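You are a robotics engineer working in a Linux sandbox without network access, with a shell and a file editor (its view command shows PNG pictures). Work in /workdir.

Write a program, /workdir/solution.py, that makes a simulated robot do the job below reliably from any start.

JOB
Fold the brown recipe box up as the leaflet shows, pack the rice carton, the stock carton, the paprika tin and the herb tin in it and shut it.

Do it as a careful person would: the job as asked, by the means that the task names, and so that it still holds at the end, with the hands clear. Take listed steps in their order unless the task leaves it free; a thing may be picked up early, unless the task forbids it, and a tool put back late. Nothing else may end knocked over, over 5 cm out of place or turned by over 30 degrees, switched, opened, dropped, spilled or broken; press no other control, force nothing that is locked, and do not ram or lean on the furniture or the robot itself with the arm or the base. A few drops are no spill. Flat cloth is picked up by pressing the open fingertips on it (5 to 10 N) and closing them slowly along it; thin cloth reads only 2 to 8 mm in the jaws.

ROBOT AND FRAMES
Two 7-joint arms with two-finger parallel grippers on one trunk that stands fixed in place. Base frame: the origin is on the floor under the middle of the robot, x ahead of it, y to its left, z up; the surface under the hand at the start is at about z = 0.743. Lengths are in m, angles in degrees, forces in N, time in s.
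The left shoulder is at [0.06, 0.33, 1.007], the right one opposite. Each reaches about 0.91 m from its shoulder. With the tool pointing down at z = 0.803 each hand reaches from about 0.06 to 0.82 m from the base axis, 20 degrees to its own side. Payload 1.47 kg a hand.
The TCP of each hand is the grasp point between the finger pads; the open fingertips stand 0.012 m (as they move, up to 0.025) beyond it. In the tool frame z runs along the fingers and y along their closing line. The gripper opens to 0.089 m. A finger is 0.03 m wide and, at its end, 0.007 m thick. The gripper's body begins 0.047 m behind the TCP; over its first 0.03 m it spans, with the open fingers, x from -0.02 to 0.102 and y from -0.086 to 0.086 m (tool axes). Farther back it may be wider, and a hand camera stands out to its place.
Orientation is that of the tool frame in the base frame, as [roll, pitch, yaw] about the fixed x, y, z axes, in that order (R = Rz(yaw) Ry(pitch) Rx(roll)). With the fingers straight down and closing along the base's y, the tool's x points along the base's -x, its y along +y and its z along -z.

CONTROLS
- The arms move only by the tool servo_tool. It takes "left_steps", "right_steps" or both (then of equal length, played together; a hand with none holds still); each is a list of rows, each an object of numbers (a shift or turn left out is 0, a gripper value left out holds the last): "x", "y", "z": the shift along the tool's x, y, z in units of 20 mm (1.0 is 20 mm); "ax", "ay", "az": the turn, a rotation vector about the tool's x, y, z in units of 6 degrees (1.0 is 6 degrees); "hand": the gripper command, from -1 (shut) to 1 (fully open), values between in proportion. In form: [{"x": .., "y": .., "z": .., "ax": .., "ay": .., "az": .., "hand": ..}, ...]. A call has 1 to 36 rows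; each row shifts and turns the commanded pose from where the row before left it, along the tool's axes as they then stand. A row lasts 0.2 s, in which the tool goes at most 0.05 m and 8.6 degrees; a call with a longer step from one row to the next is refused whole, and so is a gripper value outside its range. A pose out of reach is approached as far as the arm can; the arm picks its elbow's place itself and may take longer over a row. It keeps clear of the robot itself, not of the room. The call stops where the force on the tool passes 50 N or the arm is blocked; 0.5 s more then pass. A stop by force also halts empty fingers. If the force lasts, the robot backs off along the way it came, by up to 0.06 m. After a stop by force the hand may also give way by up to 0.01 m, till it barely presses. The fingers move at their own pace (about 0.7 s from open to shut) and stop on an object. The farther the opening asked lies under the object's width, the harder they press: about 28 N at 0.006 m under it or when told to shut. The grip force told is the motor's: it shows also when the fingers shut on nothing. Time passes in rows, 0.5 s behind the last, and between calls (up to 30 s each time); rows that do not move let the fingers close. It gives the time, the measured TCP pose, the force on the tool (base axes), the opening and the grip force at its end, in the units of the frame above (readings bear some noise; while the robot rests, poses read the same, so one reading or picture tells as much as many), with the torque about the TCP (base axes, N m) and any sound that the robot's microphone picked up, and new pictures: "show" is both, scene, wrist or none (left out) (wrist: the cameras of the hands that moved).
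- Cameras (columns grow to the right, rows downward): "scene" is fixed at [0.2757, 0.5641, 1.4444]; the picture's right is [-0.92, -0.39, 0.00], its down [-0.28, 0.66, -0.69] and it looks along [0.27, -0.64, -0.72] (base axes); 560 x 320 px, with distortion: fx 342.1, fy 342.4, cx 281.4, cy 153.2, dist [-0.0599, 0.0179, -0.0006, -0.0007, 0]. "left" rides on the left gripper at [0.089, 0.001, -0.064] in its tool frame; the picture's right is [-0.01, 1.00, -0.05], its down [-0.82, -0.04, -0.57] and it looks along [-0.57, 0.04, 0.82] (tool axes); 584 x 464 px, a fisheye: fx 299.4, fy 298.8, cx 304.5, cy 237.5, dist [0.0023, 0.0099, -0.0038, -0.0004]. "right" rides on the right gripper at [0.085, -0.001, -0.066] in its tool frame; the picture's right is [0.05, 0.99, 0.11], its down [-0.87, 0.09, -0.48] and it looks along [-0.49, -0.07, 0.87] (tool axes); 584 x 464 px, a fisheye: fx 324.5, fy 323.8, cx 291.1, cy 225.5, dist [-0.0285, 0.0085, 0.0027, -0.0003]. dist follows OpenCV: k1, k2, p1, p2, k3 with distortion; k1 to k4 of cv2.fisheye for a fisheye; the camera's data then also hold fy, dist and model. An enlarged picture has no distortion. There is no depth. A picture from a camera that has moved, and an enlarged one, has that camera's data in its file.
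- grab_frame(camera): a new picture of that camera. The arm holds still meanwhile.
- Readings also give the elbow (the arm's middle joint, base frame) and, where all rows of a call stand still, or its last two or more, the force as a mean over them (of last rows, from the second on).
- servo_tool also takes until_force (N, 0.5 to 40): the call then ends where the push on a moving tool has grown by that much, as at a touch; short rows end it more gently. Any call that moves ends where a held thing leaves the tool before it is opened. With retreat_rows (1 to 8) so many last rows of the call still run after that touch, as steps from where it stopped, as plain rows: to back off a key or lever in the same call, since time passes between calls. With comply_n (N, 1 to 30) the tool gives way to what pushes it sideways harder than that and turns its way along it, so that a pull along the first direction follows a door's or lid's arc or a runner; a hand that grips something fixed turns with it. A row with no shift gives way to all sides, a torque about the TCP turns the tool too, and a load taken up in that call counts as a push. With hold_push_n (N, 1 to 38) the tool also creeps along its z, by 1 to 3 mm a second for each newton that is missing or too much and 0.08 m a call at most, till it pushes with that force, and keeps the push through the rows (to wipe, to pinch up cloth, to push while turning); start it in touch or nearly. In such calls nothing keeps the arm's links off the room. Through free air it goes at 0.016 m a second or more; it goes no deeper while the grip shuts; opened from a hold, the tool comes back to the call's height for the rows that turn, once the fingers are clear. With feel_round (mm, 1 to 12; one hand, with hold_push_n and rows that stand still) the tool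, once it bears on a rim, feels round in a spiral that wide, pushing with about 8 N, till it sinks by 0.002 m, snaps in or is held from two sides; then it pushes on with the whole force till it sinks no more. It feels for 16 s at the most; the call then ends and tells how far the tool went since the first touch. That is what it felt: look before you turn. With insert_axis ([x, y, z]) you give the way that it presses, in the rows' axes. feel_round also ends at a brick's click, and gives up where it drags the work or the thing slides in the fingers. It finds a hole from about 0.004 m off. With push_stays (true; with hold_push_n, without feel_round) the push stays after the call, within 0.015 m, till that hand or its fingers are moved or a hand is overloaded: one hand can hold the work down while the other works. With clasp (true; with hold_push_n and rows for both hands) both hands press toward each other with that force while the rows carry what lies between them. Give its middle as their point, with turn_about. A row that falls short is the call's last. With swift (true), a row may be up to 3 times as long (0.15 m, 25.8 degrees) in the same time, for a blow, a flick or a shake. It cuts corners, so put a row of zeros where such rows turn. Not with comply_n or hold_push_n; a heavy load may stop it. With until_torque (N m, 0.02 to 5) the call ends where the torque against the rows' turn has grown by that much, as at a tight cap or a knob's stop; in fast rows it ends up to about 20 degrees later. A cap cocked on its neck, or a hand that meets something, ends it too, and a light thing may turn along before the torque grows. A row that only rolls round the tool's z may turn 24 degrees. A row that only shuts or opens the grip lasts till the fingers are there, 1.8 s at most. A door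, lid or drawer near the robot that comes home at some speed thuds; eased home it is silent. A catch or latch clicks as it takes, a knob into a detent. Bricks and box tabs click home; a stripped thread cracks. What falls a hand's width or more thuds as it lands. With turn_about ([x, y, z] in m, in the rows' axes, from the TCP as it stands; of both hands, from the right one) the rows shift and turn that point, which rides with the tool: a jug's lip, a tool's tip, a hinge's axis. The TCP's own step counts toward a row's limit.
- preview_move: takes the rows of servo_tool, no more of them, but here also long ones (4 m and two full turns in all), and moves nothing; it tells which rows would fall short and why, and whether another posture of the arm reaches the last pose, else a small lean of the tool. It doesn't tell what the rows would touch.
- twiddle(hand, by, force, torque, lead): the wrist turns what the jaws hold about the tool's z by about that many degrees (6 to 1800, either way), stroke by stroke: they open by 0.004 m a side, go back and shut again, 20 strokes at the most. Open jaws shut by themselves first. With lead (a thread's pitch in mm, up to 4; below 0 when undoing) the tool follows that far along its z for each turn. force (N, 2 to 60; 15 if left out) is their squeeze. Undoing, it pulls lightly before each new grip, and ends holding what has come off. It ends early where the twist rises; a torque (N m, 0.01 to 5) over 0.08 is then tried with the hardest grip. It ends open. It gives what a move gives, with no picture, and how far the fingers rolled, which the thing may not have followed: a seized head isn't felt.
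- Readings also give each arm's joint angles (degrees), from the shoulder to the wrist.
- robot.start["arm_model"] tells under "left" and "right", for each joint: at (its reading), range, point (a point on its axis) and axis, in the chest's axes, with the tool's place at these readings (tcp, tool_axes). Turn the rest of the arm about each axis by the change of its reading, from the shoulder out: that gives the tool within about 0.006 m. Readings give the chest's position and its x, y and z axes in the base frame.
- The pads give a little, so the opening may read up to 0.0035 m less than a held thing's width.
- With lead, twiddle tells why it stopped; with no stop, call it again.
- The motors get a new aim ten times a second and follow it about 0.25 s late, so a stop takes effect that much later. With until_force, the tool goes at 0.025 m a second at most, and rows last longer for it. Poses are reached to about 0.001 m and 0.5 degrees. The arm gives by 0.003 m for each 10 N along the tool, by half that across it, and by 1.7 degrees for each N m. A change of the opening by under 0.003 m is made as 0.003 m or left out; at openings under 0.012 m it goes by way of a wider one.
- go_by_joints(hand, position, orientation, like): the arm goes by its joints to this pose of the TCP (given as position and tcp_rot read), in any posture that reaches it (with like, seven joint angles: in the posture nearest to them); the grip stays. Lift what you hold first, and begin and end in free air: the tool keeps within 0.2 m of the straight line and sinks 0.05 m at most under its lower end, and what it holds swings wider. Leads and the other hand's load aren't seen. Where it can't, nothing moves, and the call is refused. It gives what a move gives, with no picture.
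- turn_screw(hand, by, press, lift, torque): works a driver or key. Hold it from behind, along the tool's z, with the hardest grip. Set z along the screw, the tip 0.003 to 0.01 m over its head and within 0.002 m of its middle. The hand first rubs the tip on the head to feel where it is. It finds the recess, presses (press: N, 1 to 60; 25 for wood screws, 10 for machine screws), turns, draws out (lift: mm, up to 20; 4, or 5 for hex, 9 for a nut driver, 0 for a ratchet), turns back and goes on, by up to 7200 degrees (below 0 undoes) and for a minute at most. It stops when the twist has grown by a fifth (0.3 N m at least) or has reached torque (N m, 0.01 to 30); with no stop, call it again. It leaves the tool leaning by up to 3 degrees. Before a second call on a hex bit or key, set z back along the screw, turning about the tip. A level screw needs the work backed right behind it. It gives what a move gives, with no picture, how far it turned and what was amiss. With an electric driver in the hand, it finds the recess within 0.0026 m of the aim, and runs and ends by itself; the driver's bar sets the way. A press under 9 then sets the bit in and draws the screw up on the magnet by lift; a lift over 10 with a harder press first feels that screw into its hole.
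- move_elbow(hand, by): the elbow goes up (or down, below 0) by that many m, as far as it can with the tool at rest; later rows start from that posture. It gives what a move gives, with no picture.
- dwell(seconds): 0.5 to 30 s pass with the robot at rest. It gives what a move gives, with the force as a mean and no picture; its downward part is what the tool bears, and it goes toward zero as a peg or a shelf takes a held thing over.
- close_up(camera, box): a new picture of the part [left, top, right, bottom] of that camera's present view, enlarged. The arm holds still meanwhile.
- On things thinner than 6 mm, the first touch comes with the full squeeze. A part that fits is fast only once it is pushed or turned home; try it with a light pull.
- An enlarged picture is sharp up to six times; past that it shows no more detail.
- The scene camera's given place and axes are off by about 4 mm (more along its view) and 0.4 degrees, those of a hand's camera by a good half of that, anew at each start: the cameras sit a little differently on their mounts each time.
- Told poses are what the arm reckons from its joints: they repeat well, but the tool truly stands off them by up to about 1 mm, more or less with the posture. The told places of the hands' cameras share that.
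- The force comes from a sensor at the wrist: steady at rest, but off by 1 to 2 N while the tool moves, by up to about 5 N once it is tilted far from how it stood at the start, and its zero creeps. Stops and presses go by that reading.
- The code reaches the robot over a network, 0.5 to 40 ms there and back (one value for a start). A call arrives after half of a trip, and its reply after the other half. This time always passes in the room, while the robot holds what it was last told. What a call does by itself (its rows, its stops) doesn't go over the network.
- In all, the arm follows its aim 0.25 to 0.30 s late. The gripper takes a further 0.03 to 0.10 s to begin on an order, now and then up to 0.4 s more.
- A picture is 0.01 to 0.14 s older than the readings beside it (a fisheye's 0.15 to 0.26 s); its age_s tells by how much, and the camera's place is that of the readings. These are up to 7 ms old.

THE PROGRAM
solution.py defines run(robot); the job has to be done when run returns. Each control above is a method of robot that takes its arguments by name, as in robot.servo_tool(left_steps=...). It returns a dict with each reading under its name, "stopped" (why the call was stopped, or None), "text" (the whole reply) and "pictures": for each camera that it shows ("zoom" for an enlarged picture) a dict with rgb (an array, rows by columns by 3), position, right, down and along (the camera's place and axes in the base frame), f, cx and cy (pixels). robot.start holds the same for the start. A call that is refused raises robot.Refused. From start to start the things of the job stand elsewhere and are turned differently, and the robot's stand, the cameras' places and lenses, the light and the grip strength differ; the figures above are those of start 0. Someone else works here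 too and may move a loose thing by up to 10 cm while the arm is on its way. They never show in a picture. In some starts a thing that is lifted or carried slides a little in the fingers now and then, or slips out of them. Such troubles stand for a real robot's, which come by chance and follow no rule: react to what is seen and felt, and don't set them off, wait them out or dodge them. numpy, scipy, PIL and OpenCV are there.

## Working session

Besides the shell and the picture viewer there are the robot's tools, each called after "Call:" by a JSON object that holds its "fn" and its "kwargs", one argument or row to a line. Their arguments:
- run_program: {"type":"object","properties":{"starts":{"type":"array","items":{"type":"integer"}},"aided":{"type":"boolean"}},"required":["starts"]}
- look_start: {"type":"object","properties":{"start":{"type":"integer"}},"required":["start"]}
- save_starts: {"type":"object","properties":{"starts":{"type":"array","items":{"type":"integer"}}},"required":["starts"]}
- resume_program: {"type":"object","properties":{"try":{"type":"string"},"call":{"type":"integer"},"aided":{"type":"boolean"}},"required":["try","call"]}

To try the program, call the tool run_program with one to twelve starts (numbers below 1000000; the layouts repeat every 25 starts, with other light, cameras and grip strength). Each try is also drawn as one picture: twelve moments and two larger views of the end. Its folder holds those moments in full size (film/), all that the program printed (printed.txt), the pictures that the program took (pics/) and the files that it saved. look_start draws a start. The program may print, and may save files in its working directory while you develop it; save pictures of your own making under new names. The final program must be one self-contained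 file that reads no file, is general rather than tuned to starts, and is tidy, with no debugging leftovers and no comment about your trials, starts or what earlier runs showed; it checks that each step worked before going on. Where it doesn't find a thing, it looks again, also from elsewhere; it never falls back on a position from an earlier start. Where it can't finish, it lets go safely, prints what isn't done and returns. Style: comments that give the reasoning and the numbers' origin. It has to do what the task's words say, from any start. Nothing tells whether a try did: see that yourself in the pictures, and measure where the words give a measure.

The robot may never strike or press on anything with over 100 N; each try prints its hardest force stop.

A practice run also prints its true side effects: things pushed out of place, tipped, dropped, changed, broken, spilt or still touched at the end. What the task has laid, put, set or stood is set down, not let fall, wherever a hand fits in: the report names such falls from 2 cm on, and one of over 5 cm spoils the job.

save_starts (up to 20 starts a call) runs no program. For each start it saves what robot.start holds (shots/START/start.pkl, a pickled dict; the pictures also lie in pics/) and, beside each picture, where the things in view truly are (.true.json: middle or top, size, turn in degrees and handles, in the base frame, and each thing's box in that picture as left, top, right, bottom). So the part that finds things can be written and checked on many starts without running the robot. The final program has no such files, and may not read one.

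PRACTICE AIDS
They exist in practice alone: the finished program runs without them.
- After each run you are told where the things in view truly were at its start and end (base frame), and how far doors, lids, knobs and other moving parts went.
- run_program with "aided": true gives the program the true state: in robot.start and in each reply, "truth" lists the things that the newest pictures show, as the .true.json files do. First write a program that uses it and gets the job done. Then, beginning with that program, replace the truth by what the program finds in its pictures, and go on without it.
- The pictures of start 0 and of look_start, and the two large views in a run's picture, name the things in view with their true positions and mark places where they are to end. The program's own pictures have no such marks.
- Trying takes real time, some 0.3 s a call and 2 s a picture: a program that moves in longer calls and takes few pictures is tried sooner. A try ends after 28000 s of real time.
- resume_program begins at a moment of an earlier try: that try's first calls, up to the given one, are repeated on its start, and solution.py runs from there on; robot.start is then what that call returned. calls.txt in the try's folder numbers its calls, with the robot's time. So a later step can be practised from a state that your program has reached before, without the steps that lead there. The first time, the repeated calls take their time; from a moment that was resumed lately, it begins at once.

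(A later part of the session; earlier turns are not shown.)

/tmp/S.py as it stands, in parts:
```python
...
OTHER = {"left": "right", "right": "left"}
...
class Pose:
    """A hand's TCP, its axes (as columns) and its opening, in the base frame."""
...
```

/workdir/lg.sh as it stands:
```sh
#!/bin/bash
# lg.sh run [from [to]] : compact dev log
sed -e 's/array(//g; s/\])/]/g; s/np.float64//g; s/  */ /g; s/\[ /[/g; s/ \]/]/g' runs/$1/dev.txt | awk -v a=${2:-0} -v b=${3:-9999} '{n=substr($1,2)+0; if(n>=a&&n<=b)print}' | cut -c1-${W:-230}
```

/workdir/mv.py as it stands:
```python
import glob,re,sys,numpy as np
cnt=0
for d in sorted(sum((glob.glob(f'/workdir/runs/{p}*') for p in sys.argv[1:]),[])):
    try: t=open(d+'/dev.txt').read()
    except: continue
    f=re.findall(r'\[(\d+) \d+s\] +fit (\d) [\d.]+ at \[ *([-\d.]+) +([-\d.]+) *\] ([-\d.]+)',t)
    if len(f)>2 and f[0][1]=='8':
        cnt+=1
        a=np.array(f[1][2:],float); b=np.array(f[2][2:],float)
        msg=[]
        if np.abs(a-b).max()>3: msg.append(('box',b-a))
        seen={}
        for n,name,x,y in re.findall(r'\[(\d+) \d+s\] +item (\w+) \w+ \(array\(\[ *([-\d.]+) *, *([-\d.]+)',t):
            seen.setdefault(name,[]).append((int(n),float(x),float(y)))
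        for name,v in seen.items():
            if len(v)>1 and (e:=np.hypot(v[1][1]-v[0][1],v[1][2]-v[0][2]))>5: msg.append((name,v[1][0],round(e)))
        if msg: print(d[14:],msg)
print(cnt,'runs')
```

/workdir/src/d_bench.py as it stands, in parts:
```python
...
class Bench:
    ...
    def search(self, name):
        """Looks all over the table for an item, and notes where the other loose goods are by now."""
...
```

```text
truly, at the end (base frame, m): brown recipe box left wall top middle [0.472, 0.149, 0.818], turned to 93.1 degrees (shut 90.0, open 0.0); brown recipe box right wall top middle [0.499, -0.051, 0.818], turned to 92.1 degrees (shut 90.0, open 0.0); brown recipe box left lid wing middle [0.473, 0.14, 0.79], turned to 90.4 degrees (shut 90.0, open 0.0); brown recipe box right lid wing middle [0.498, -0.042, 0.79], turned to 91.4 degrees (shut 90.0, open 0.0); brown recipe box left outer wall middle [0.471, 0.152, 0.785], turned to 89.6 degrees (shut 90.0, open 0.0); brown recipe box left inner wall middle [0.472, 0.145, 0.785], turned to 86.3 degrees (shut 90.0, open 0.0); brown recipe box right outer wall middle [0.499, -0.054, 0.785], turned to 89.6 degrees (shut 90.0, open 0.0); brown recipe box right inner wall middle [0.498, -0.047, 0.785], turned to 87.3 degrees (shut 90.0, open 0.0); brown recipe box lid middle [0.486, 0.049, 0.816], turned to 91.5 degrees (shut 90.0, open 0.0); brown recipe box front wall middle [0.419, 0.04, 0.784], turned to 89.3 degrees (shut 90.0, open 0.0); brown recipe box tuck flap middle [0.422, 0.04, 0.783], turned to 88.1 degrees (shut 90.0, open 0.0); brown recipe box back wall middle [0.551, 0.058, 0.785], turned to 90.6 degrees (shut 90.0, open 0.0)
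truly, parts that move: brown recipe box right front ear turns from 90 (shut) to 0 (open) degrees: -0 at the start, -0 to 163.9 on the way, 89.6 at the end; brown recipe box left inner wall turns from 90 (shut) to 0 (open) degrees: 0 at the start, 0 to 109.3 on the way, 86.3 at the end; brown recipe box left wall top turns from 90 (shut) to 0 (open) degrees: 0 at the start, 0 to 98.2 on the way, 93.1 at the end; brown recipe box right outer wall turns from 90 (shut) to 0 (open) degrees: 0 at the start, 0 to 90.4 on the way, 89.6 at the end; brown recipe box left outer wall turns from 90 (shut) to 0 (open) degrees: 0 at the start, 0 to 90.4 on the way, 89.6 at the end; brown recipe box right wall top turns from 90 (shut) to 0 (open) degrees: 0 at the start, 0 to 98.4 on the way, 92.1 at the end; brown recipe box right inner wall turns from 90 (shut) to 0 (open) degrees: 0 at the start, 0 to 110 on the way, 87.3 at the end; brown recipe box left front ear turns from 90 (shut) to 0 (open) degrees: -0 at the start, -0 to 163.8 on the way, 89.6 at the end
The box is folded, packed and shut.

start 306: the program ran to its end; ended at 815 s after 415 calls; force stops 0; side effects: none; picture: runs/078_start306/film.png
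truly, at the start (base frame, m): brown recipe box middle [0.555, -0.023, 0.733], turned -116.0 degrees; rice carton middle [0.737, 0.234, 0.747], turned 158.0 degrees; brown recipe box inside top [0.559, -0.025, 0.735], turned -116.0 degrees; stock carton middle [0.579, 0.295, 0.744], turned 93.0 degrees; paprika tin middle [0.529, -0.29, 0.747], turned -61.0 degrees; herb tin middle [0.69, -0.331, 0.747], turned -103.0 degrees; brown recipe box right back ear middle [0.591, -0.184, 0.733], turned to 0.0 degrees (shut 90.0, open 0.0); brown recipe box right inner wall middle [0.471, -0.2, 0.733], turned to 0.0 degrees (shut 90.0, open 0.0); brown recipe box right wall top middle [0.485, -0.171, 0.733], turned to 0.0 degrees (shut 90.0, open 0.0); brown recipe box right outer wall middle [0.499, -0.141, 0.733], turned to 0.0 degrees (shut 90.0, open 0.0); brown recipe box right lid wing middle [0.693, -0.212, 0.733], turned to 0.0 degrees (shut 90.0, open 0.0); brown recipe box right front ear middle [0.407, -0.097, 0.733], turned to -0.0 degrees (shut 90.0, open 0.0); brown recipe box back wall middle [0.648, -0.068, 0.733], turned to -0.0 degrees (shut 90.0, open 0.0); brown recipe box lid middle [0.739, -0.111, 0.733], turned to 0.0 degrees (shut 90.0, open 0.0); brown recipe box left front ear middle [0.519, 0.138, 0.733], turned to -0.0 degrees (shut 90.0, open 0.0); brown recipe box tuck flap middle [0.827, -0.153, 0.733], turned to -0.0 degrees (shut 90.0, open 0.0)
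truly, at the end (base frame, m): brown recipe box left wall top middle [0.508, 0.059, 0.792], turned to 93.5 degrees (shut 90.0, open 0.0); brown recipe box right wall top middle [0.5, -0.136, 0.792], turned to 92.8 degrees (shut 90.0, open 0.0); brown recipe box left lid wing middle [0.508, 0.05, 0.768], turned to 93.1 degrees (shut 90.0, open 0.0); brown recipe box right lid wing middle [0.501, -0.126, 0.768], turned to 95.6 degrees (shut 90.0, open 0.0); brown recipe box left outer wall middle [0.508, 0.063, 0.763], turned to 89.6 degrees (shut 90.0, open 0.0); brown recipe box right outer wall middle [0.5, -0.139, 0.763], turned to 89.5 degrees (shut 90.0, open 0.0); brown recipe box left inner wall middle [0.508, 0.055, 0.763], turned to 85.8 degrees (shut 90.0, open 0.0); brown recipe box right inner wall middle [0.5, -0.132, 0.763], turned to 86.5 degrees (shut 90.0, open 0.0); brown recipe box front wall middle [0.43, -0.035, 0.762], turned to 89.4 degrees (shut 90.0, open 0.0); brown recipe box lid middle [0.505, -0.038, 0.79], turned to 91.4 degrees (shut 90.0, open 0.0); brown recipe box tuck flap middle [0.434, -0.035, 0.761], turned to 88.1 degrees (shut 90.0, open 0.0); brown recipe box back wall middle [0.577, -0.041, 0.763], turned to 90.4 degrees (shut 90.0, open 0.0)
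truly, parts that move: brown recipe box right back ear turns from 90 (shut) to 0 (open) degrees: 0 at the start, 0 to 145 on the way, 89.6 at the end; brown recipe box right inner wall turns from 90 (shut) to 0 (open) degrees: 0 at the start, 0 to 107.1 on the way, 86.5 at the end; brown recipe box right wall top turns from 90 (shut) to 0 (open) degrees: 0 at the start, 0 to 98.1 on the way, 92.8 at the end; brown recipe box right outer wall turns from 90 (shut) to 0 (open) degrees: 0 at the start, -0.1 to 90.4 on the way, 89.5 at the end; brown recipe box right lid wing turns from 90 (shut) to 0 (open) degrees: 0 at the start, -1.6 to 170 on the way, 95.6 at the end; brown recipe box right front ear turns from 90 (shut) to 0 (open) degrees: -0 at the start, -0 to 164.3 on the way, 89.6 at the end; brown recipe box back wall turns from 90 (shut) to 0 (open) degrees: -0 at the start, -1.2 to 134 on the way, 90.4 at the end; brown recipe box lid turns from 90 (shut) to 0 (open) degrees: 0 at the start, -2.6 to 91.4 on the way, 91.4 at the end
The box is folded, packed and shut.

start 307: the program ran to its end; ended at 795 s after 404 calls; force stops 0; side effects: none; picture: runs/078_start307/film.png
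truly, at the start (base frame, m): brown recipe box middle [0.527, 0.099, 0.732], turned -118.0 degrees; rice carton middle [0.429, 0.391, 0.745], turned -95.0 degrees; brown recipe box inside top [0.531, 0.097, 0.733], turned -118.0 degrees; stock carton middle [0.498, -0.238, 0.744], turned -122.0 degrees; paprika tin middle [0.624, 0.347, 0.746], turned -76.0 degrees; herb tin middle [0.674, -0.194, 0.746], turned -113.0 degrees; brown recipe box right inner wall middle [0.434, -0.08, 0.732], turned to 0.0 degrees (shut 90.0, open 0.0); brown recipe box right wall top middle [0.449, -0.051, 0.732], turned to 0.0 degrees (shut 90.0, open 0.0); brown recipe box right outer wall middle [0.464, -0.021, 0.732], turned to 0.0 degrees (shut 90.0, open 0.0); brown recipe box right back ear middle [0.553, -0.065, 0.732], turned to 0.0 degrees (shut 90.0, open 0.0); brown recipe box right front ear middle [0.378, 0.027, 0.732], turned to -0.0 degrees (shut 90.0, open 0.0); brown recipe box front wall middle [0.438, 0.145, 0.732], turned to 0.0 degrees (shut 90.0, open 0.0); brown recipe box left front ear middle [0.501, 0.262, 0.732], turned to -0.0 degrees (shut 90.0, open 0.0); brown recipe box right lid wing middle [0.651, -0.097, 0.732], turned to 0.0 degrees (shut 90.0, open 0.0); brown recipe box back wall middle [0.616, 0.052, 0.732], turned to -0.0 degrees (shut 90.0, open 0.0); brown recipe box left outer wall middle [0.59, 0.219, 0.732], turned to 0.0 degrees (shut 90.0, open 0.0)
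truly, at the end (base frame, m): brown recipe box right wall top middle [0.496, -0.059, 0.792], turned to 91.6 degrees (shut 90.0, open 0.0); brown recipe box left wall top middle [0.474, 0.143, 0.792], turned to 93.4 degrees (shut 90.0, open 0.0); brown recipe box right lid wing middle [0.496, -0.049, 0.768], turned to 92.9 degrees (shut 90.0, open 0.0); brown recipe box left lid wing middle [0.475, 0.134, 0.768], turned to 92.6 degrees (shut 90.0, open 0.0); brown recipe box right outer wall middle [0.497, -0.062, 0.762], turned to 89.5 degrees (shut 90.0, open 0.0); brown recipe box left outer wall middle [0.474, 0.147, 0.762], turned to 89.6 degrees (shut 90.0, open 0.0); brown recipe box right inner wall middle [0.496, -0.055, 0.762], turned to 87.7 degrees (shut 90.0, open 0.0); brown recipe box left inner wall middle [0.475, 0.139, 0.762], turned to 85.9 degrees (shut 90.0, open 0.0); brown recipe box front wall middle [0.415, 0.035, 0.762], turned to 89.5 degrees (shut 90.0, open 0.0); brown recipe box lid middle [0.486, 0.042, 0.79], turned to 91.5 degrees (shut 90.0, open 0.0); brown recipe box tuck flap middle [0.418, 0.035, 0.761], turned to 88.0 degrees (shut 90.0, open 0.0); brown recipe box back wall middle [0.555, 0.05, 0.762], turned to 90.4 degrees (shut 90.0, open 0.0)
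truly, parts that move: brown recipe box right inner wall turns from 90 (shut) to 0 (open) degrees: 0 at the start, 0 to 108.9 on the way, 87.7 at the end; brown recipe box right wall top turns from 90 (shut) to 0 (open) degrees: 0 at the start, 0 to 98.3 on the way, 91.6 at the end; brown recipe box right outer wall turns from 90 (shut) to 0 (open) degrees: 0 at the start, 0 to 90.4 on the way, 89.5 at the end; brown recipe box right back ear turns from 90 (shut) to 0 (open) degrees: 0 at the start, -0.1 to 145.7 on the way, 89.6 at the end; brown recipe box right front ear turns from 90 (shut) to 0 (open) degrees: -0 at the start, -0 to 163.8 on the way, 89.6 at the end; brown recipe box front wall turns from 90 (shut) to 0 (open) degrees: 0 at the start, -4.4 to 125.6 on the way, 89.5 at the end; brown recipe box left front ear turns from 90 (shut) to 0 (open) degrees: -0 at the start, -0 to 165.9 on the way, 89.6 at the end; brown recipe box right lid wing turns from 90 (shut) to 0 (open) degrees: 0 at the start, 0 to 169.4 on the way, 92.9 at the end
The box is folded, packed and shut.

start 308: the program ran to its end; ended at 866 s after 447 calls; force stops 0; side effects: none; picture: runs/078_start308/film.png
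truly, at the start (base frame, m): brown recipe box middle [0.587, -0.031, 0.745], turned -58.0 degrees; rice carton middle [0.538, -0.268, 0.757], turned 98.0 degrees; brown recipe box inside top [0.591, -0.029, 0.746], turned -58.0 degrees; stock carton middle [0.568, 0.329, 0.756], turned 96.0 degrees; paprika tin middle [0.77, -0.277, 0.759], turned -96.0 degrees; herb tin middle [0.721, 0.26, 0.759], turned -110.0 degrees; brown recipe box left inner wall middle [0.481, 0.138, 0.745], turned to 0.0 degrees (shut 90.0, open 0.0); brown recipe box front wall middle [0.507, -0.082, 0.745], turned to 0.0 degrees (shut 90.0, open 0.0); brown recipe box left wall top middle [0.498, 0.111, 0.745], turned to 0.0 degrees (shut 90.0, open 0.0); brown recipe box right front ear middle [0.579, -0.195, 0.745], turned to -0.0 degrees (shut 90.0, open 0.0); brown recipe box left outer wall middle [0.515, 0.084, 0.745], turned to 0.0 degrees (shut 90.0, open 0.0); brown recipe box left front ear middle [0.436, 0.032, 0.745], turned to -0.0 degrees (shut 90.0, open 0.0); brown recipe box left back ear middle [0.596, 0.132, 0.745], turned to 0.0 degrees (shut 90.0, open 0.0); brown recipe box right outer wall middle [0.66, -0.147, 0.745], turned to 0.0 degrees (shut 90.0, open 0.0); brown recipe box right wall top middle [0.677, -0.174, 0.745], turned to 0.0 degrees (shut 90.0, open 0.0); brown recipe box right inner wall middle [0.694, -0.201, 0.745], turned to 0.0 degrees (shut 90.0, open 0.0)
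truly, at the end (base frame, m): brown recipe box right wall top middle [0.511, -0.082, 0.802], turned to 91.8 degrees (shut 90.0, open 0.0); brown recipe box left wall top middle [0.521, 0.127, 0.802], turned to 93.1 degrees (shut 90.0, open 0.0); brown recipe box right lid wing middle [0.512, -0.071, 0.779], turned to 97.1 degrees (shut 90.0, open 0.0); brown recipe box left lid wing middle [0.521, 0.117, 0.779], turned to 94.2 degrees (shut 90.0, open 0.0); brown recipe box right outer wall middle [0.511, -0.085, 0.774], turned to 89.5 degrees (shut 90.0, open 0.0); brown recipe box left outer wall middle [0.522, 0.13, 0.774], turned to 89.5 degrees (shut 90.0, open 0.0); brown recipe box right inner wall middle [0.511, -0.078, 0.774], turned to 87.5 degrees (shut 90.0, open 0.0); brown recipe box left inner wall middle [0.521, 0.123, 0.774], turned to 86.1 degrees (shut 90.0, open 0.0); brown recipe box front wall middle [0.45, 0.026, 0.773], turned to 89.3 degrees (shut 90.0, open 0.0); brown recipe box lid middle [0.517, 0.023, 0.8], turned to 91.4 degrees (shut 90.0, open 0.0); brown recipe box tuck flap middle [0.453, 0.026, 0.772], turned to 88.1 degrees (shut 90.0, open 0.0); brown recipe box back wall middle [0.582, 0.019, 0.774], turned to 90.7 degrees (shut 90.0, open 0.0)
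truly, parts that move: brown recipe box left inner wall turns from 90 (shut) to 0 (open) degrees: 0 at the start, 0 to 108.2 on the way, 86.1 at the end; brown recipe box front wall turns from 90 (shut) to 0 (open) degrees: 0 at the start, -3.8 to 124.1 on the way, 89.3 at the end; brown recipe box left wall top turns from 90 (shut) to 0 (open) degrees: 0 at the start, 0 to 98.6 on the way, 93.1 at the end; brown recipe box right front ear turns from 90 (shut) to 0 (open) degrees: -0 at the start, -0 to 165.3 on the way, 89.6 at the end; brown recipe box left outer wall turns from 90 (shut) to 0 (open) degrees: 0 at the start, 0 to 90.4 on the way, 89.5 at the end; brown recipe box left front ear turns from 90 (shut) to 0 (open) degrees: -0 at the start, -0 to 166.8 on the way, 89.6 at the end; brown recipe box left back ear turns from 90 (shut) to 0 (open) degrees: 0 at the start, -0.2 to 147.9 on the way, 89.6 at the end; brown recipe box right outer wall turns from 90 (shut) to 0 (open) degrees: 0 at the start, 0 to 90.5 on the way, 89.5 at the end
The box is folded, packed and shut.

start 309: the program ran to its end; ended at 97 s after 64 calls; force stops 1, the hardest at 50 N; side effects: none; picture: runs/078_start309/film.png
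truly, at the start (base frame, m): brown recipe box middle [0.55, -0.055, 0.74], turned -100.0 degrees; rice carton middle [0.606, 0.207, 0.754], turned -107.0 degrees; brown recipe box inside top [0.554, -0.055, 0.742], turned -100.0 degrees; stock carton middle [0.714, -0.392, 0.752], turned 128.0 degrees; paprika tin middle [0.53, -0.419, 0.753], turned -84.0 degrees; herb tin middle [0.792, 0.104, 0.753], turned -112.0 degrees; brown recipe box left front ear middle [0.473, 0.086, 0.74], turned to -0.0 degrees (shut 90.0, open 0.0); brown recipe box left wall top middle [0.578, 0.11, 0.74], turned to 0.0 degrees (shut 90.0, open 0.0); brown recipe box left inner wall middle [0.584, 0.145, 0.74], turned to 0.0 degrees (shut 90.0, open 0.0); brown recipe box right front ear middle [0.43, -0.161, 0.74], turned to -0.0 degrees (shut 90.0, open 0.0); brown recipe box left outer wall middle [0.572, 0.075, 0.74], turned to 0.0 degrees (shut 90.0, open 0.0); brown recipe box right wall top middle [0.522, -0.219, 0.74], turned to 0.0 degrees (shut 90.0, open 0.0); brown recipe box right inner wall middle [0.516, -0.254, 0.74], turned to 0.0 degrees (shut 90.0, open 0.0); brown recipe box right outer wall middle [0.528, -0.184, 0.74], turned to 0.0 degrees (shut 90.0, open 0.0); brown recipe box front wall middle [0.45, -0.037, 0.74], turned to 0.0 degrees (shut 90.0, open 0.0); brown recipe box left back ear middle [0.67, 0.052, 0.74], turned to 0.0 degrees (shut 90.0, open 0.0)
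truly, at the end (base frame, m): brown recipe box middle [0.489, -0.038, 0.74], turned -102.0 degrees; rice carton middle [0.702, 0.186, 0.754], turned 174.0 degrees; brown recipe box inside top [0.493, -0.039, 0.742], turned -102.0 degrees; stock carton middle [0.714, -0.392, 0.752], turned 128.0 degrees; paprika tin middle [0.53, -0.419, 0.753], turned -84.0 degrees; herb tin middle [0.792, 0.104, 0.753], turned -112.0 degrees; brown recipe box front wall middle [0.39, -0.018, 0.741], turned to 1.1 degrees (shut 90.0, open 0.0); brown recipe box right lid wing middle [0.665, -0.187, 0.754], turned to 7.9 degrees (shut 90.0, open 0.0); brown recipe box left front ear middle [0.416, 0.105, 0.742], turned to 1.1 degrees (shut 90.0, open 0.0); brown recipe box left outer wall middle [0.515, 0.09, 0.74], turned to 0.0 degrees (shut 90.0, open 0.0); brown recipe box right back ear middle [0.562, -0.181, 0.743], turned to -0.0 degrees (shut 90.0, open 0.0); brown recipe box right front ear middle [0.365, -0.141, 0.741], turned to -0.0 degrees (shut 90.0, open 0.0); brown recipe box left wall top middle [0.522, 0.126, 0.74], turned to 0.1 degrees (shut 90.0, open 0.0); brown recipe box right outer wall middle [0.462, -0.166, 0.741], turned to 0.4 degrees (shut 90.0, open 0.0); brown recipe box back wall middle [0.588, -0.058, 0.743], turned to 4.4 degrees (shut 90.0, open 0.0); brown recipe box lid middle [0.686, -0.078, 0.751], turned to -0.0 degrees (shut 90.0, open 0.0)
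truly, parts that move: brown recipe box left front ear turns from 90 (shut) to 0 (open) degrees: -0 at the start, -0 to 3.9 on the way, 1.1 at the end; brown recipe box left wall top turns from 90 (shut) to 0 (open) degrees: 0 at the start, 0 to 0.1 on the way, 0.1 at the end; brown recipe box left inner wall turns from 90 (shut) to 0 (open) degrees: 0 at the start, 0 to 0 on the way, 0 at the end; brown recipe box right front ear turns from 90 (shut) to 0 (open) degrees: -0 at the start, -0 to -0 on the way, -0 at the end; brown recipe box left outer wall turns from 90 (shut) to 0 (open) degrees: 0 at the start, 0 to 0.9 on the way, 0 at the end; brown recipe box right wall top turns from 90 (shut) to 0 (open) degrees: 0 at the start, 0 to 0 on the way, 0 at the end; brown recipe box right inner wall turns from 90 (shut) to 0 (open) degrees: 0 at the start, 0 to 0 on the way, -0 at the end; brown recipe box right outer wall turns from 90 (shut) to 0 (open) degrees: 0 at the start, -0.2 to 0.4 on the way, 0.4 at the end
Stopped: stopped in row 1 (left hand): the force on the tool passed its limit at 50 N (the readings are from after the stop); the commanded pose is now the measured one. Not done: raising the front and back walls, folding the ears in, rolling the side walls in, packing the goods, folding the lid's wings, shutting the lid.
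```

```bash
cd /workdir; python mv.py 078; W=140 ./lg.sh 078_start309 30 | uniq -w 22; python lp.py 078_start309 50 64 | cut -c1-150; W=150 ./lg.sh 078_start304 305 | uniq -w 22
```

```text
10 runs
[35 61s] fit 2 0.91 at [549.2 -55.5] -9.8 err None 
[35 61s] > slide
[47 73s] fit 2 0.82 at [523.1 -40.8] -5.5 err None 
[47 73s] > raise_walls
[47 73s] > raise_back_wall right
[57 90s] # ['stopped in row 1 (left hand): the force on the tool passed its limit at 50 N (the readings are from after the stop); the comman
[64 97s] end {}
[197.4 137.9  65.6] [523.1 -40.8 739.1] -5.5
50 81s 8r |L -28.9 -139.7 -12.5 w0.0 g22 F 0.3 -0.2 4.0 |R 163.5 203.9 64.0 w0.0 g23 F 0.3 -1.0 4.8  
51 82s 2r |L -29.0 -139.8 -12.6 w0.0 g22 F 0.7 -0.2 3.9 |R 104.2 204.2 64.1 w0.0 g23 F 0.5 -0.7 4.9  
52 84s 7r |L -30.1 -141.6 19.4 w0.0 g23 F 0.1 0.4 -0.2 |R 104.3 203.5 63.8 w0.0 g23 F 0.5 -0.8 4.5  
53 87s 13r |L -29.4 -33.2 41.1 w0.0 g23 F 0.2 0.1 -0.1 |R 104.1 203.5 63.8 w0.0 g22 F 0.3 -1.1 4.6  
54 88s 4r |L -29.6 -31.8 20.9 w0.0 g23 F -0.6 0.4 6.9 |R 104.8 203.5 63.3 w0.0 g22 F 1.4 -0.7 3.2  
55 89s 1r |L -30.1 -30.7 16.6 w0.0 g23 F -2.5 -0.4 11.7 |R 103.3 203.2 63.7 w0.0 g23 F 0.6 -0.8 2.7  
56 90s 1r |L -30.2 -30.5 14.0 w0.0 g23 F -4.0 -1.3 16.0 |R 103.6 203.3 63.7 w0.0 g22 F 0.8 -0.9 2.4  
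57 90s 1r |L -30.0 -30.7 14.3 w0.0 g23 F -1.0 -1.5 5.7 |R 104.0 204.2 64.7 w0.0 g23 F 1.5 0.5 4.2  stopped in row 1 (left hand): the force 
58 91s 1r |L -29.9 -30.6 14.4 w0.0 g23 F -1.7 -2.9 5.8 |R 103.7 203.7 64.0 w0.0 g23 F 1.5 0.5 4.2  
59 92s 4r |L -30.8 -59.4 39.2 w0.0 g23 F 0.4 0.2 -0.2 |R 103.7 203.5 63.5 w0.0 g22 F 0.4 -1.0 4.5  
60 94s 4r |L -30.6 -88.7 66.7 w0.0 g23 F 0.2 0.0 -0.2 |R 103.6 203.6 63.6 w0.0 g23 F 0.4 -1.1 4.5  
61 94s 1r |L -30.7 -88.5 66.8 w0.0 g23 F 0.3 0.0 -0.2 |R 103.5 202.7 62.1 w0.0 g23 F 0.6 -0.9 4.5  
62 96s 4r |L -30.7 -88.5 66.8 w0.0 g22 F 0.2 -0.1 0.0 |R 140.1 192.3 76.5 w0.0 g23 F 0.4 -1.0 4.3  
63 97s 4r |L -30.7 -88.5 66.8 w0.0 g23 F 0.2 0.0 0.0 |R 175.7 181.8 90.1 w0.0 g23 F 0.4 -1.1 4.8  
[307 623s] > pack_item herb tin
[307 623s] > pick herb tin
[312 632s] item herb tin ([714. , -114.1], [44.4, 44.4, 28.2]) err None
[315 637s] > carry right
[317 644s] fit 1 0.81 at [482.4 44.9] 6.7 err None 
[317 644s] > carry right
[318 646s] # ['stopped in row 6 (right hand): the held thing left the tool; the commanded pose is now the measured one']
[318 646s] > look_inside right
[320 648s] item herb tin None err None
[325 657s] fit 2 0.88 at [483.1 44.7] 6.8 err None 
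[325 657s] fit 2 0.89 at [483.1 44.7] 6.8 err None 
[325 657s] > pick herb tin
[329 675s] item herb tin None err None
[342 697s] item rice carton ([443.2, 442.5], [102.4, 51.5, 33.5]) err None
[355 717s] item rice carton ([443.2, 442.6], [102.4, 51.5, 33.6]) err None
[362 725s] end {}
```

View /workdir/runs/078_start309/film.png

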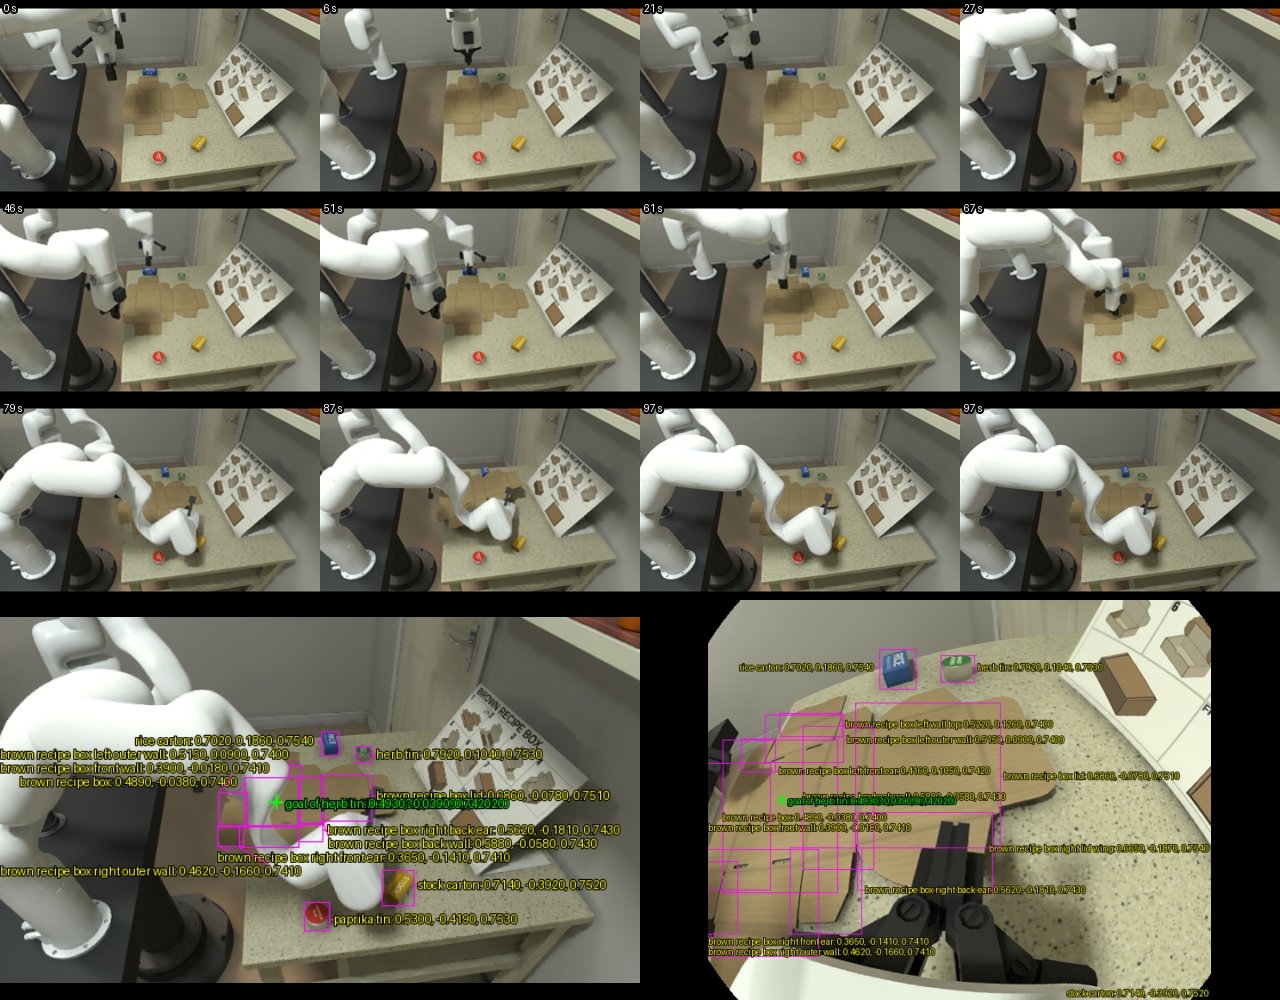

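```bash
cd /workdir && python - <<'E'
import sys,glob,re,lp,numpy as np
S=lp.S
for d in sorted(glob.glob('runs/078*')+glob.glob('runs/0*_start209')+glob.glob('runs/0*_start234')+glob.glob('runs/067*')[:4]):
    r=d[5:]; m=re.search(r'\[(\d+) .*> raise_back_wall (\w+)',open(d+'/dev.txt').read())
    if not m: continue
    c=int(m[1]); h=S.OTHER[m[2]]; B=lp.box(r,c); o=[]
    for n,k,kw,x in lp.log(r):
        if c+3<n<c+14 and k=='servo_tool':
            p=S.Pose(x[h+'_position'],S.Rotation.from_euler('xyz',x[h+'_tcp_rot'],degrees=True).as_matrix(),x[h+'_width']); t=(p.tip-B.origin)@B.axes*1000
            if t[1]>-60 and t[2]<30: o.append('z%.1f F%.0f'%(t[2],x[h+'_force'][2]))
    print(r,h,' | '.join(o[:7]))
for n,k,kw,x in lp.log('078_start309'):
    if n in(56,57): print(kw['left_steps'],x['left_joint angles'],x['left_torque'],x['left_elbow'],x['right_elbow'])
E
```

```text
056_start209 left z20.7 F8 | z17.7 F13 | z14.1 F17 | z12.7 F27 | z12.6 F32 | z12.6 F31 | z12.7 F31
060_start234 left z20.8 F6 | z17.8 F12 | z14.7 F17 | z13.0 F26 | z12.9 F31 | z13.0 F31 | z13.0 F30
067_start233 left z20.2 F8 | z16.5 F12 | z13.4 F16 | z11.6 F26 | z11.6 F32 | z11.6 F32 | z11.6 F32
067_start245 left z19.8 F7 | z16.4 F13 | z13.8 F21 | z12.4 F28 | z12.4 F29 | z12.4 F28 | z12.4 F28
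067_start249 right z20.8 F8 | z17.3 F12 | z14.0 F18 | z12.5 F26 | z12.4 F33 | z12.5 F32 | z12.5 F32
067_start252 left z20.9 F6 | z17.1 F12 | z14.2 F19 | z12.4 F27 | z12.4 F27 | z12.5 F27 | z12.5 F27
078_start300 left z21.5 F8 | z17.5 F12 | z14.7 F19 | z12.3 F26 | z12.3 F34 | z12.2 F33 | z12.2 F33
078_start301 left z21.2 F9 | z16.6 F13 | z13.0 F18 | z12.4 F33 | z12.4 F33 | z12.4 F32 | z12.4 F32
078_start302 left z20.8 F8 | z16.6 F10 | z13.2 F19 | z11.1 F25 | z11.0 F33 | z11.0 F33 | z11.0 F32
078_start303 right z20.6 F8 | z16.2 F13 | z13.0 F21 | z12.2 F33 | z12.2 F32 | z12.2 F34 | z12.2 F34
078_start304 right z22.6 F11 | z18.0 F14 | z14.7 F19 | z13.2 F30 | z13.1 F29 | z13.1 F29 | z13.1 F29
078_start305 right z22.0 F8 | z16.2 F11 | z13.5 F17 | z11.9 F27 | z11.9 F33 | z11.8 F33 | z11.9 F33
078_start306 left z20.9 F9 | z17.6 F13 | z13.7 F17 | z11.8 F25 | z11.7 F32 | z11.7 F31 | z11.8 F31
078_start307 right z21.8 F9 | z18.1 F14 | z13.8 F18 | z13.5 F32 | z13.6 F31 | z13.6 F31 | z13.6 F31
078_start308 left z22.2 F10 | z17.5 F12 | z15.1 F18 | z12.3 F26 | z12.2 F33 | z12.2 F33 | z12.2 F33
078_start309 left z20.9 F7 | z16.6 F12 | z14.0 F16 | z14.3 F6 | z14.4 F6
[{'x': 0.19558297877169278, 'y': 0.09120184080600689, 'z': 0.2083975111376993, 'ax': 0.0, 'ay': 0.0, 'az': 0.0, 'hand': -1.0}] [60.1, 26.1, -16.9, 126.5, -111.7, 23.3, -6.8] [0.08, -0.09, 0.06] [0.16, 0.187, 1.248] [0.3122, -0.305, 1.1639]
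[{'x': 0.19558297877169278, 'y': 0.09120184080600689, 'z': 0.2083975111376993, 'ax': 0.0, 'ay': 0.0, 'az': 0.0, 'hand': -1.0}] [60.1, 26.0, -16.7, 126.7, -112.0, 23.7, -6.4] [0.07, 0.01, 0.07] [0.16, 0.187, 1.248] [0.3122, -0.305, 1.1639]
```

View /workdir/runs/078_start309/film/09_87s.png

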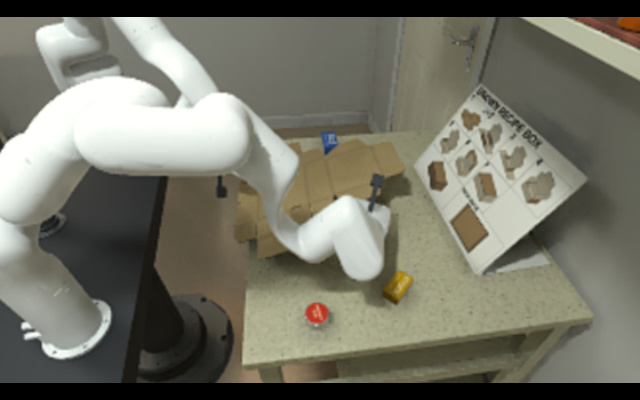

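```bash
cd /workdir && wc -l src/*.py && cat src/a_base.py
```

```text
  256 src/a_base.py
   95 src/b_box.py
  394 src/c_vision.py
  136 src/d_bench.py
  375 src/e_goods.py
  584 src/f_fold.py
   24 src/g_run.py
 1864 total
import contextlib
import re

import cv2
import numpy as np
from scipy import ndimage, optimize
from scipy.spatial.transform import Rotation

HANDS = ("left", "right")
SIDE = {"left": -1, "right": 1}
OTHER = {"left": "right", "right": "left"}
UP = np.array([0.0, 0.0, 1.0])

# The gripper, from the robot's description.
OPEN = 0.089
FINGER_WIDTH = 0.031
FINGER_END = 0.0065
# A row may go 0.05 m and 8.6 degrees; a call has 36 rows at most.
ROW_SHIFT, ROW_TURN, CALL_ROWS, ROW_TIME = 0.045, 8.3, 36, 0.2


class Trouble(Exception):
    """A step did not work and cannot be put right."""


# ---------------------------------------------------------------- geometry

def sin(degrees):
    return np.sin(np.radians(degrees))


def cos(degrees):
    return np.cos(np.radians(degrees))


def vec(*values):
    return np.array(values, float)


def unit(v):
    v = np.asarray(v, float)
    return v / np.linalg.norm(v, axis=-1, keepdims=True)


def turn(axis, degrees):
    return Rotation.from_rotvec(unit(axis) * np.radians(degrees)).as_matrix()


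def wrap(degrees, period=360.0):
    return (degrees + period / 2) % period - period / 2


def sweep(first, last, step):
    """Values from first (left out) to last, no more than step apart."""
    return np.linspace(first, last, max(1, int(np.ceil(abs(last - first) / step))) + 1)[1:]


def tip_reach(opening):
    """How far the fingertips stand beyond the TCP. They swing on 55 mm links, which gives
    the 12 mm (open) to 25 mm of the robot's description."""
    return np.sqrt(0.055 ** 2 - (opening / 2 - 0.009) ** 2) - 0.030


def finger_thickness(height):
    """From the pad's face to the finger's back, at a height above its tip (measured on the gripper)."""
    return np.interp(height, (0.040, 0.045, 0.050, 0.058), (0.013, 0.017, 0.023, 0.033))


class Pose:
    """A hand's TCP, its axes (as columns) and its opening, in the base frame."""

    def __init__(self, p, axes, opening):
        self.p, self.axes, self.opening = np.asarray(p, float), axes, opening

    def moved(self, shift):
        return Pose(self.p + shift, self.axes, self.opening)

    def opened(self, opening):
        return Pose(self.p, self.axes, opening)

    def turned(self, point, axis, degrees):
        r = turn(axis, degrees)
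        return Pose(point + r @ (self.p - point), r @ self.axes, self.opening)

    @property
    def tip(self):
        return self.p + self.axes[:, 2] * tip_reach(self.opening)

    def extent(self, direction):
        """How far the fingertips' corners stand out from their middle in a direction."""
        x, y, _ = np.abs(direction @ self.axes)
        return x * FINGER_WIDTH / 2 + y * (self.opening / 2 + FINGER_END)

    def backed(self, direction, gap=0.0):
        """Set back so that the leading corner, not the middle, is a gap short of the tip's place."""
        return self.moved(-direction * (self.extent(direction) + gap))


def hand_axes(hand, lean, spin):
    """Tool axes from a lean (the level direction in which the wrist lies from the fingertips,
    as long as the tilt in degrees) and a spin. At spin 0 the hand's camera is on the robot's
    side, at 90 toward the other hand; the last joint allows about 0 to 320 on both arms."""
    tilt = Rotation.from_rotvec(np.radians([-lean[1], lean[0], 0.0])).as_matrix()
    return tilt @ turn(UP, -SIDE[hand] * spin) @ np.diag([-1.0, 1.0, -1.0])


def lean_and_spin(hand, axes):
    """The inverse of hand_axes."""
    wrist = -axes[:, 2]
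    level = np.hypot(wrist[0], wrist[1])
    lean = wrist[:2] / max(level, 1e-9) * np.degrees(np.arctan2(level, wrist[2]))
    x = hand_axes(hand, lean, 0).T @ axes[:, 0]
    return lean, (SIDE[hand] * np.degrees(np.arctan2(x[1], x[0])) + 45) % 360 - 45


# ---------------------------------------------------------------- the arms

class Arms:
    """Moves the hands through absolute poses. Rows count from the commanded pose, not the
    measured one, so that pose is tracked here. Both hands get rows in every call, which keeps
    up the push of a hand that holds the work."""

    def __init__(self, robot):
        self.robot, self.reply = robot, robot.start
        self.aim = {hand: self.measured(hand) for hand in HANDS}
        self.zero = {hand: np.zeros(3) for hand in HANDS}
        self.heard, self.carrier = "", None

    def measured(self, hand):
        axes = Rotation.from_euler("xyz", self.reply[hand + "_tcp_rot"], degrees=True)
        return Pose(self.reply[hand + "_position"], axes.as_matrix(), self.reply[hand + "_width"])

    def tare(self, hand):
        """The wrist sensor's zero depends on the tilt, so it is taken anew before a touch."""
        self.zero[hand] = np.array(self.reply[hand + "_force"])

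    def settle(self, hand):
        """For a hand in free air. The elbow wanders over many moves, which uses up the last
        joint's range; with an upright hand the fifth joint shows how far. Relative rows add up
        their errors, by some 2 mm in a long swing. Both are put right, and the sensor is tared."""
        goal = self.aim[hand]
        if goal.axes[2, 2] < -0.99 and abs(self.reply[hand + "_joint angles"][4]) > 22:
            with contextlib.suppress(self.robot.Refused):
                self.reply = self.robot.move_elbow(hand=hand, by=0.2)
        drift = self.measured(hand).p - goal.p
        if np.linalg.norm(drift) > 0.0013 and np.linalg.norm(self.reply[hand + "_force"]) < 6:
            self.aim[hand] = goal.moved(drift)
            self.move(hand, goal)
        self.tare(hand)

    def force(self, hand):
        return np.array(self.reply[hand + "_force"]) - self.zero[hand]

    @staticmethod
    def _row(a, b):
        shift = a.axes.T @ (b.p - a.p) / 0.02
        twist = Rotation.from_matrix(a.axes.T @ b.axes).as_rotvec(degrees=True) / 6
        grip = np.clip(2 * b.opening / OPEN - 1, -1, 1)
        return dict(zip(("x", "y", "z", "ax", "ay", "az", "hand"), map(float, [*shift, *twist, grip])))

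    def fill(self, paths, step=ROW_SHIFT):
        """Both hands' paths, equally long and cut into pieces that fit a row."""
        filled = {hand: [self.aim[hand]] for hand in HANDS}
        for i in range(max(len(path) for path in paths.values())):
            legs, count = {}, 1
            for hand in HANDS:
                a = filled[hand][-1]
                b = paths[hand][i] if i < len(paths.get(hand, ())) else a
                twist = Rotation.from_matrix(a.axes.T @ b.axes).as_rotvec()
                legs[hand] = a, b, twist
                count = max(count, int(np.ceil(np.linalg.norm(b.p - a.p) / step)),
                            int(np.ceil(np.degrees(np.linalg.norm(twist)) / ROW_TURN)))
            for hand, (a, b, twist) in legs.items():
                for t in np.arange(1, count + 1) / count:
                    filled[hand].append(Pose(a.p + t * (b.p - a.p),
                                             a.axes @ Rotation.from_rotvec(t * twist).as_matrix(),
                                             a.opening + t * (b.opening - a.opening)))
        return filled

    def play(self, paths, step=ROW_SHIFT, **options):
        """Runs {hand: [poses]} together. True if an until_force touch ended it."""
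        while any(paths.values()):
            filled = self.fill(paths, step)
            rows = {hand + "_steps": [self._row(a, b) for a, b in zip(poses, poses[1:CALL_ROWS + 1])]
                    for hand, poses in filled.items()}
            self.reply = self.robot.servo_tool(**rows, **options)
            self.heard += str(self.reply.get("heard", ""))
            stopped, text = self.reply["stopped"], self.reply["text"]
            row = re.search(r"stopped in row (\d+)", text)
            done = int(row.group(1)) if row else len(rows["left_steps"])
            short = [hand for hand in HANDS if hand + " hand out of reach" in text]
            for hand, poses in filled.items():
                lost = stopped or hand in short
                self.aim[hand] = self.measured(hand).opened(poses[done].opening) if lost else poses[done]
            # The robot also stops when a flap that slides between the open fingers leaves one of them.
            false_alarm = stopped and "left the tool" in stopped and not self.carrier
            if stopped and not false_alarm and "until_force" in options:
                return True
            if short or (stopped and not false_alarm):
                raise Trouble(stopped or f"the {short[0]} hand fell short of its aim")
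            paths = {hand: poses[done + (not stopped):] for hand, poses in filled.items()}
        return False

    def move(self, hand, *poses, step=ROW_SHIFT, **options):
        return self.play({hand: list(poses)}, step, **options)

    def shift(self, hand, by, step=ROW_SHIFT):
        self.move(hand, self.aim[hand].moved(by), step=step)

    def wait(self, seconds):
        self.move("left", *[self.aim["left"]] * max(1, round(seconds / ROW_TIME)))

    def route(self, hand, goal, height, start=None):
        """Poses that go up to a fingertip height, over and down to the goal. Lean and spin change
        on the way over, so the last joint always turns the way that it can. A hand that leans
        toward its own shoulder lines up with the forearm, where the wrist flips; so the way to
        and from a lean toward the robot bulges toward the other arm."""
        start = start or self.aim[hand]
        a, b = (pose.tip + UP * max(0.0, height - pose.tip[2]) for pose in (start, goal))
        (lean_a, spin_a), (lean_b, spin_b) = (lean_and_spin(hand, pose.axes) for pose in (start, goal))
        around = any(lean[0] < -12 and SIDE[hand] * lean[1] > -12 for lean in (lean_a, lean_b))
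        bulge = vec(0, SIDE[hand] * 15) * (around and np.linalg.norm(lean_b - lean_a) > 15)
        swing = np.hypot(spin_b - spin_a, np.linalg.norm(lean_b - lean_a) + 2 * np.linalg.norm(bulge))
        count = int(max(np.linalg.norm(b - a) / ROW_SHIFT, swing / ROW_TURN) * 1.1) + 1
        poses = [start.moved(a - start.tip)]
        for t in np.arange(1, count + 1) / count:
            lean = lean_a + t * (lean_b - lean_a) + 4 * t * (1 - t) * bulge
            axes = hand_axes(hand, lean, spin_a + t * (spin_b - spin_a))
            poses.append(Pose(a + t * (b - a) - axes[:, 2] * tip_reach(goal.opening), axes, goal.opening))
        # Stops act 0.25 s late; at 12 mm a row a knock on the way down stays well under 100 N.
        return poses + [goal.moved(UP * z) for z in sweep(b[2] - goal.tip[2], 0, 0.012)]

    def reseat(self, hand, pose):
        """Goes to a pose in the posture that all later moves count on: elbow up and a little
        outward, wrist not flipped, last joint far from its ends."""
        orientation = Rotation.from_matrix(pose.axes).as_euler("xyz", degrees=True)
        self.reply = self.robot.go_by_joints(hand=hand, position=pose.p.tolist(), orientation=orientation.tolist(),
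                                             like=[20, -15, -5, 130, -2, 62, -78])
        self.aim[hand] = pose.opened(self.aim[hand].opening)

    def press(self, hand, direction, newtons, travel, step=0.0015):
        """Advances in small steps until the hand pushes with that force; False if it has gone
        the travel without. Arm and fingers together give about 1 mm for 2.2 N."""
        gone = 0.0
        for _ in range(int(travel / step) + 6):
            missing = newtons + self.force(hand) @ direction
            if abs(missing) < 0.15 * newtons + 0.3:
                return True
            if gone >= travel:
                break
            advance = np.clip(missing / 2200, -step, step)
            self.shift(hand, direction * advance)
            gone += advance
        return -self.force(hand) @ direction > 0.5 * newtons
```

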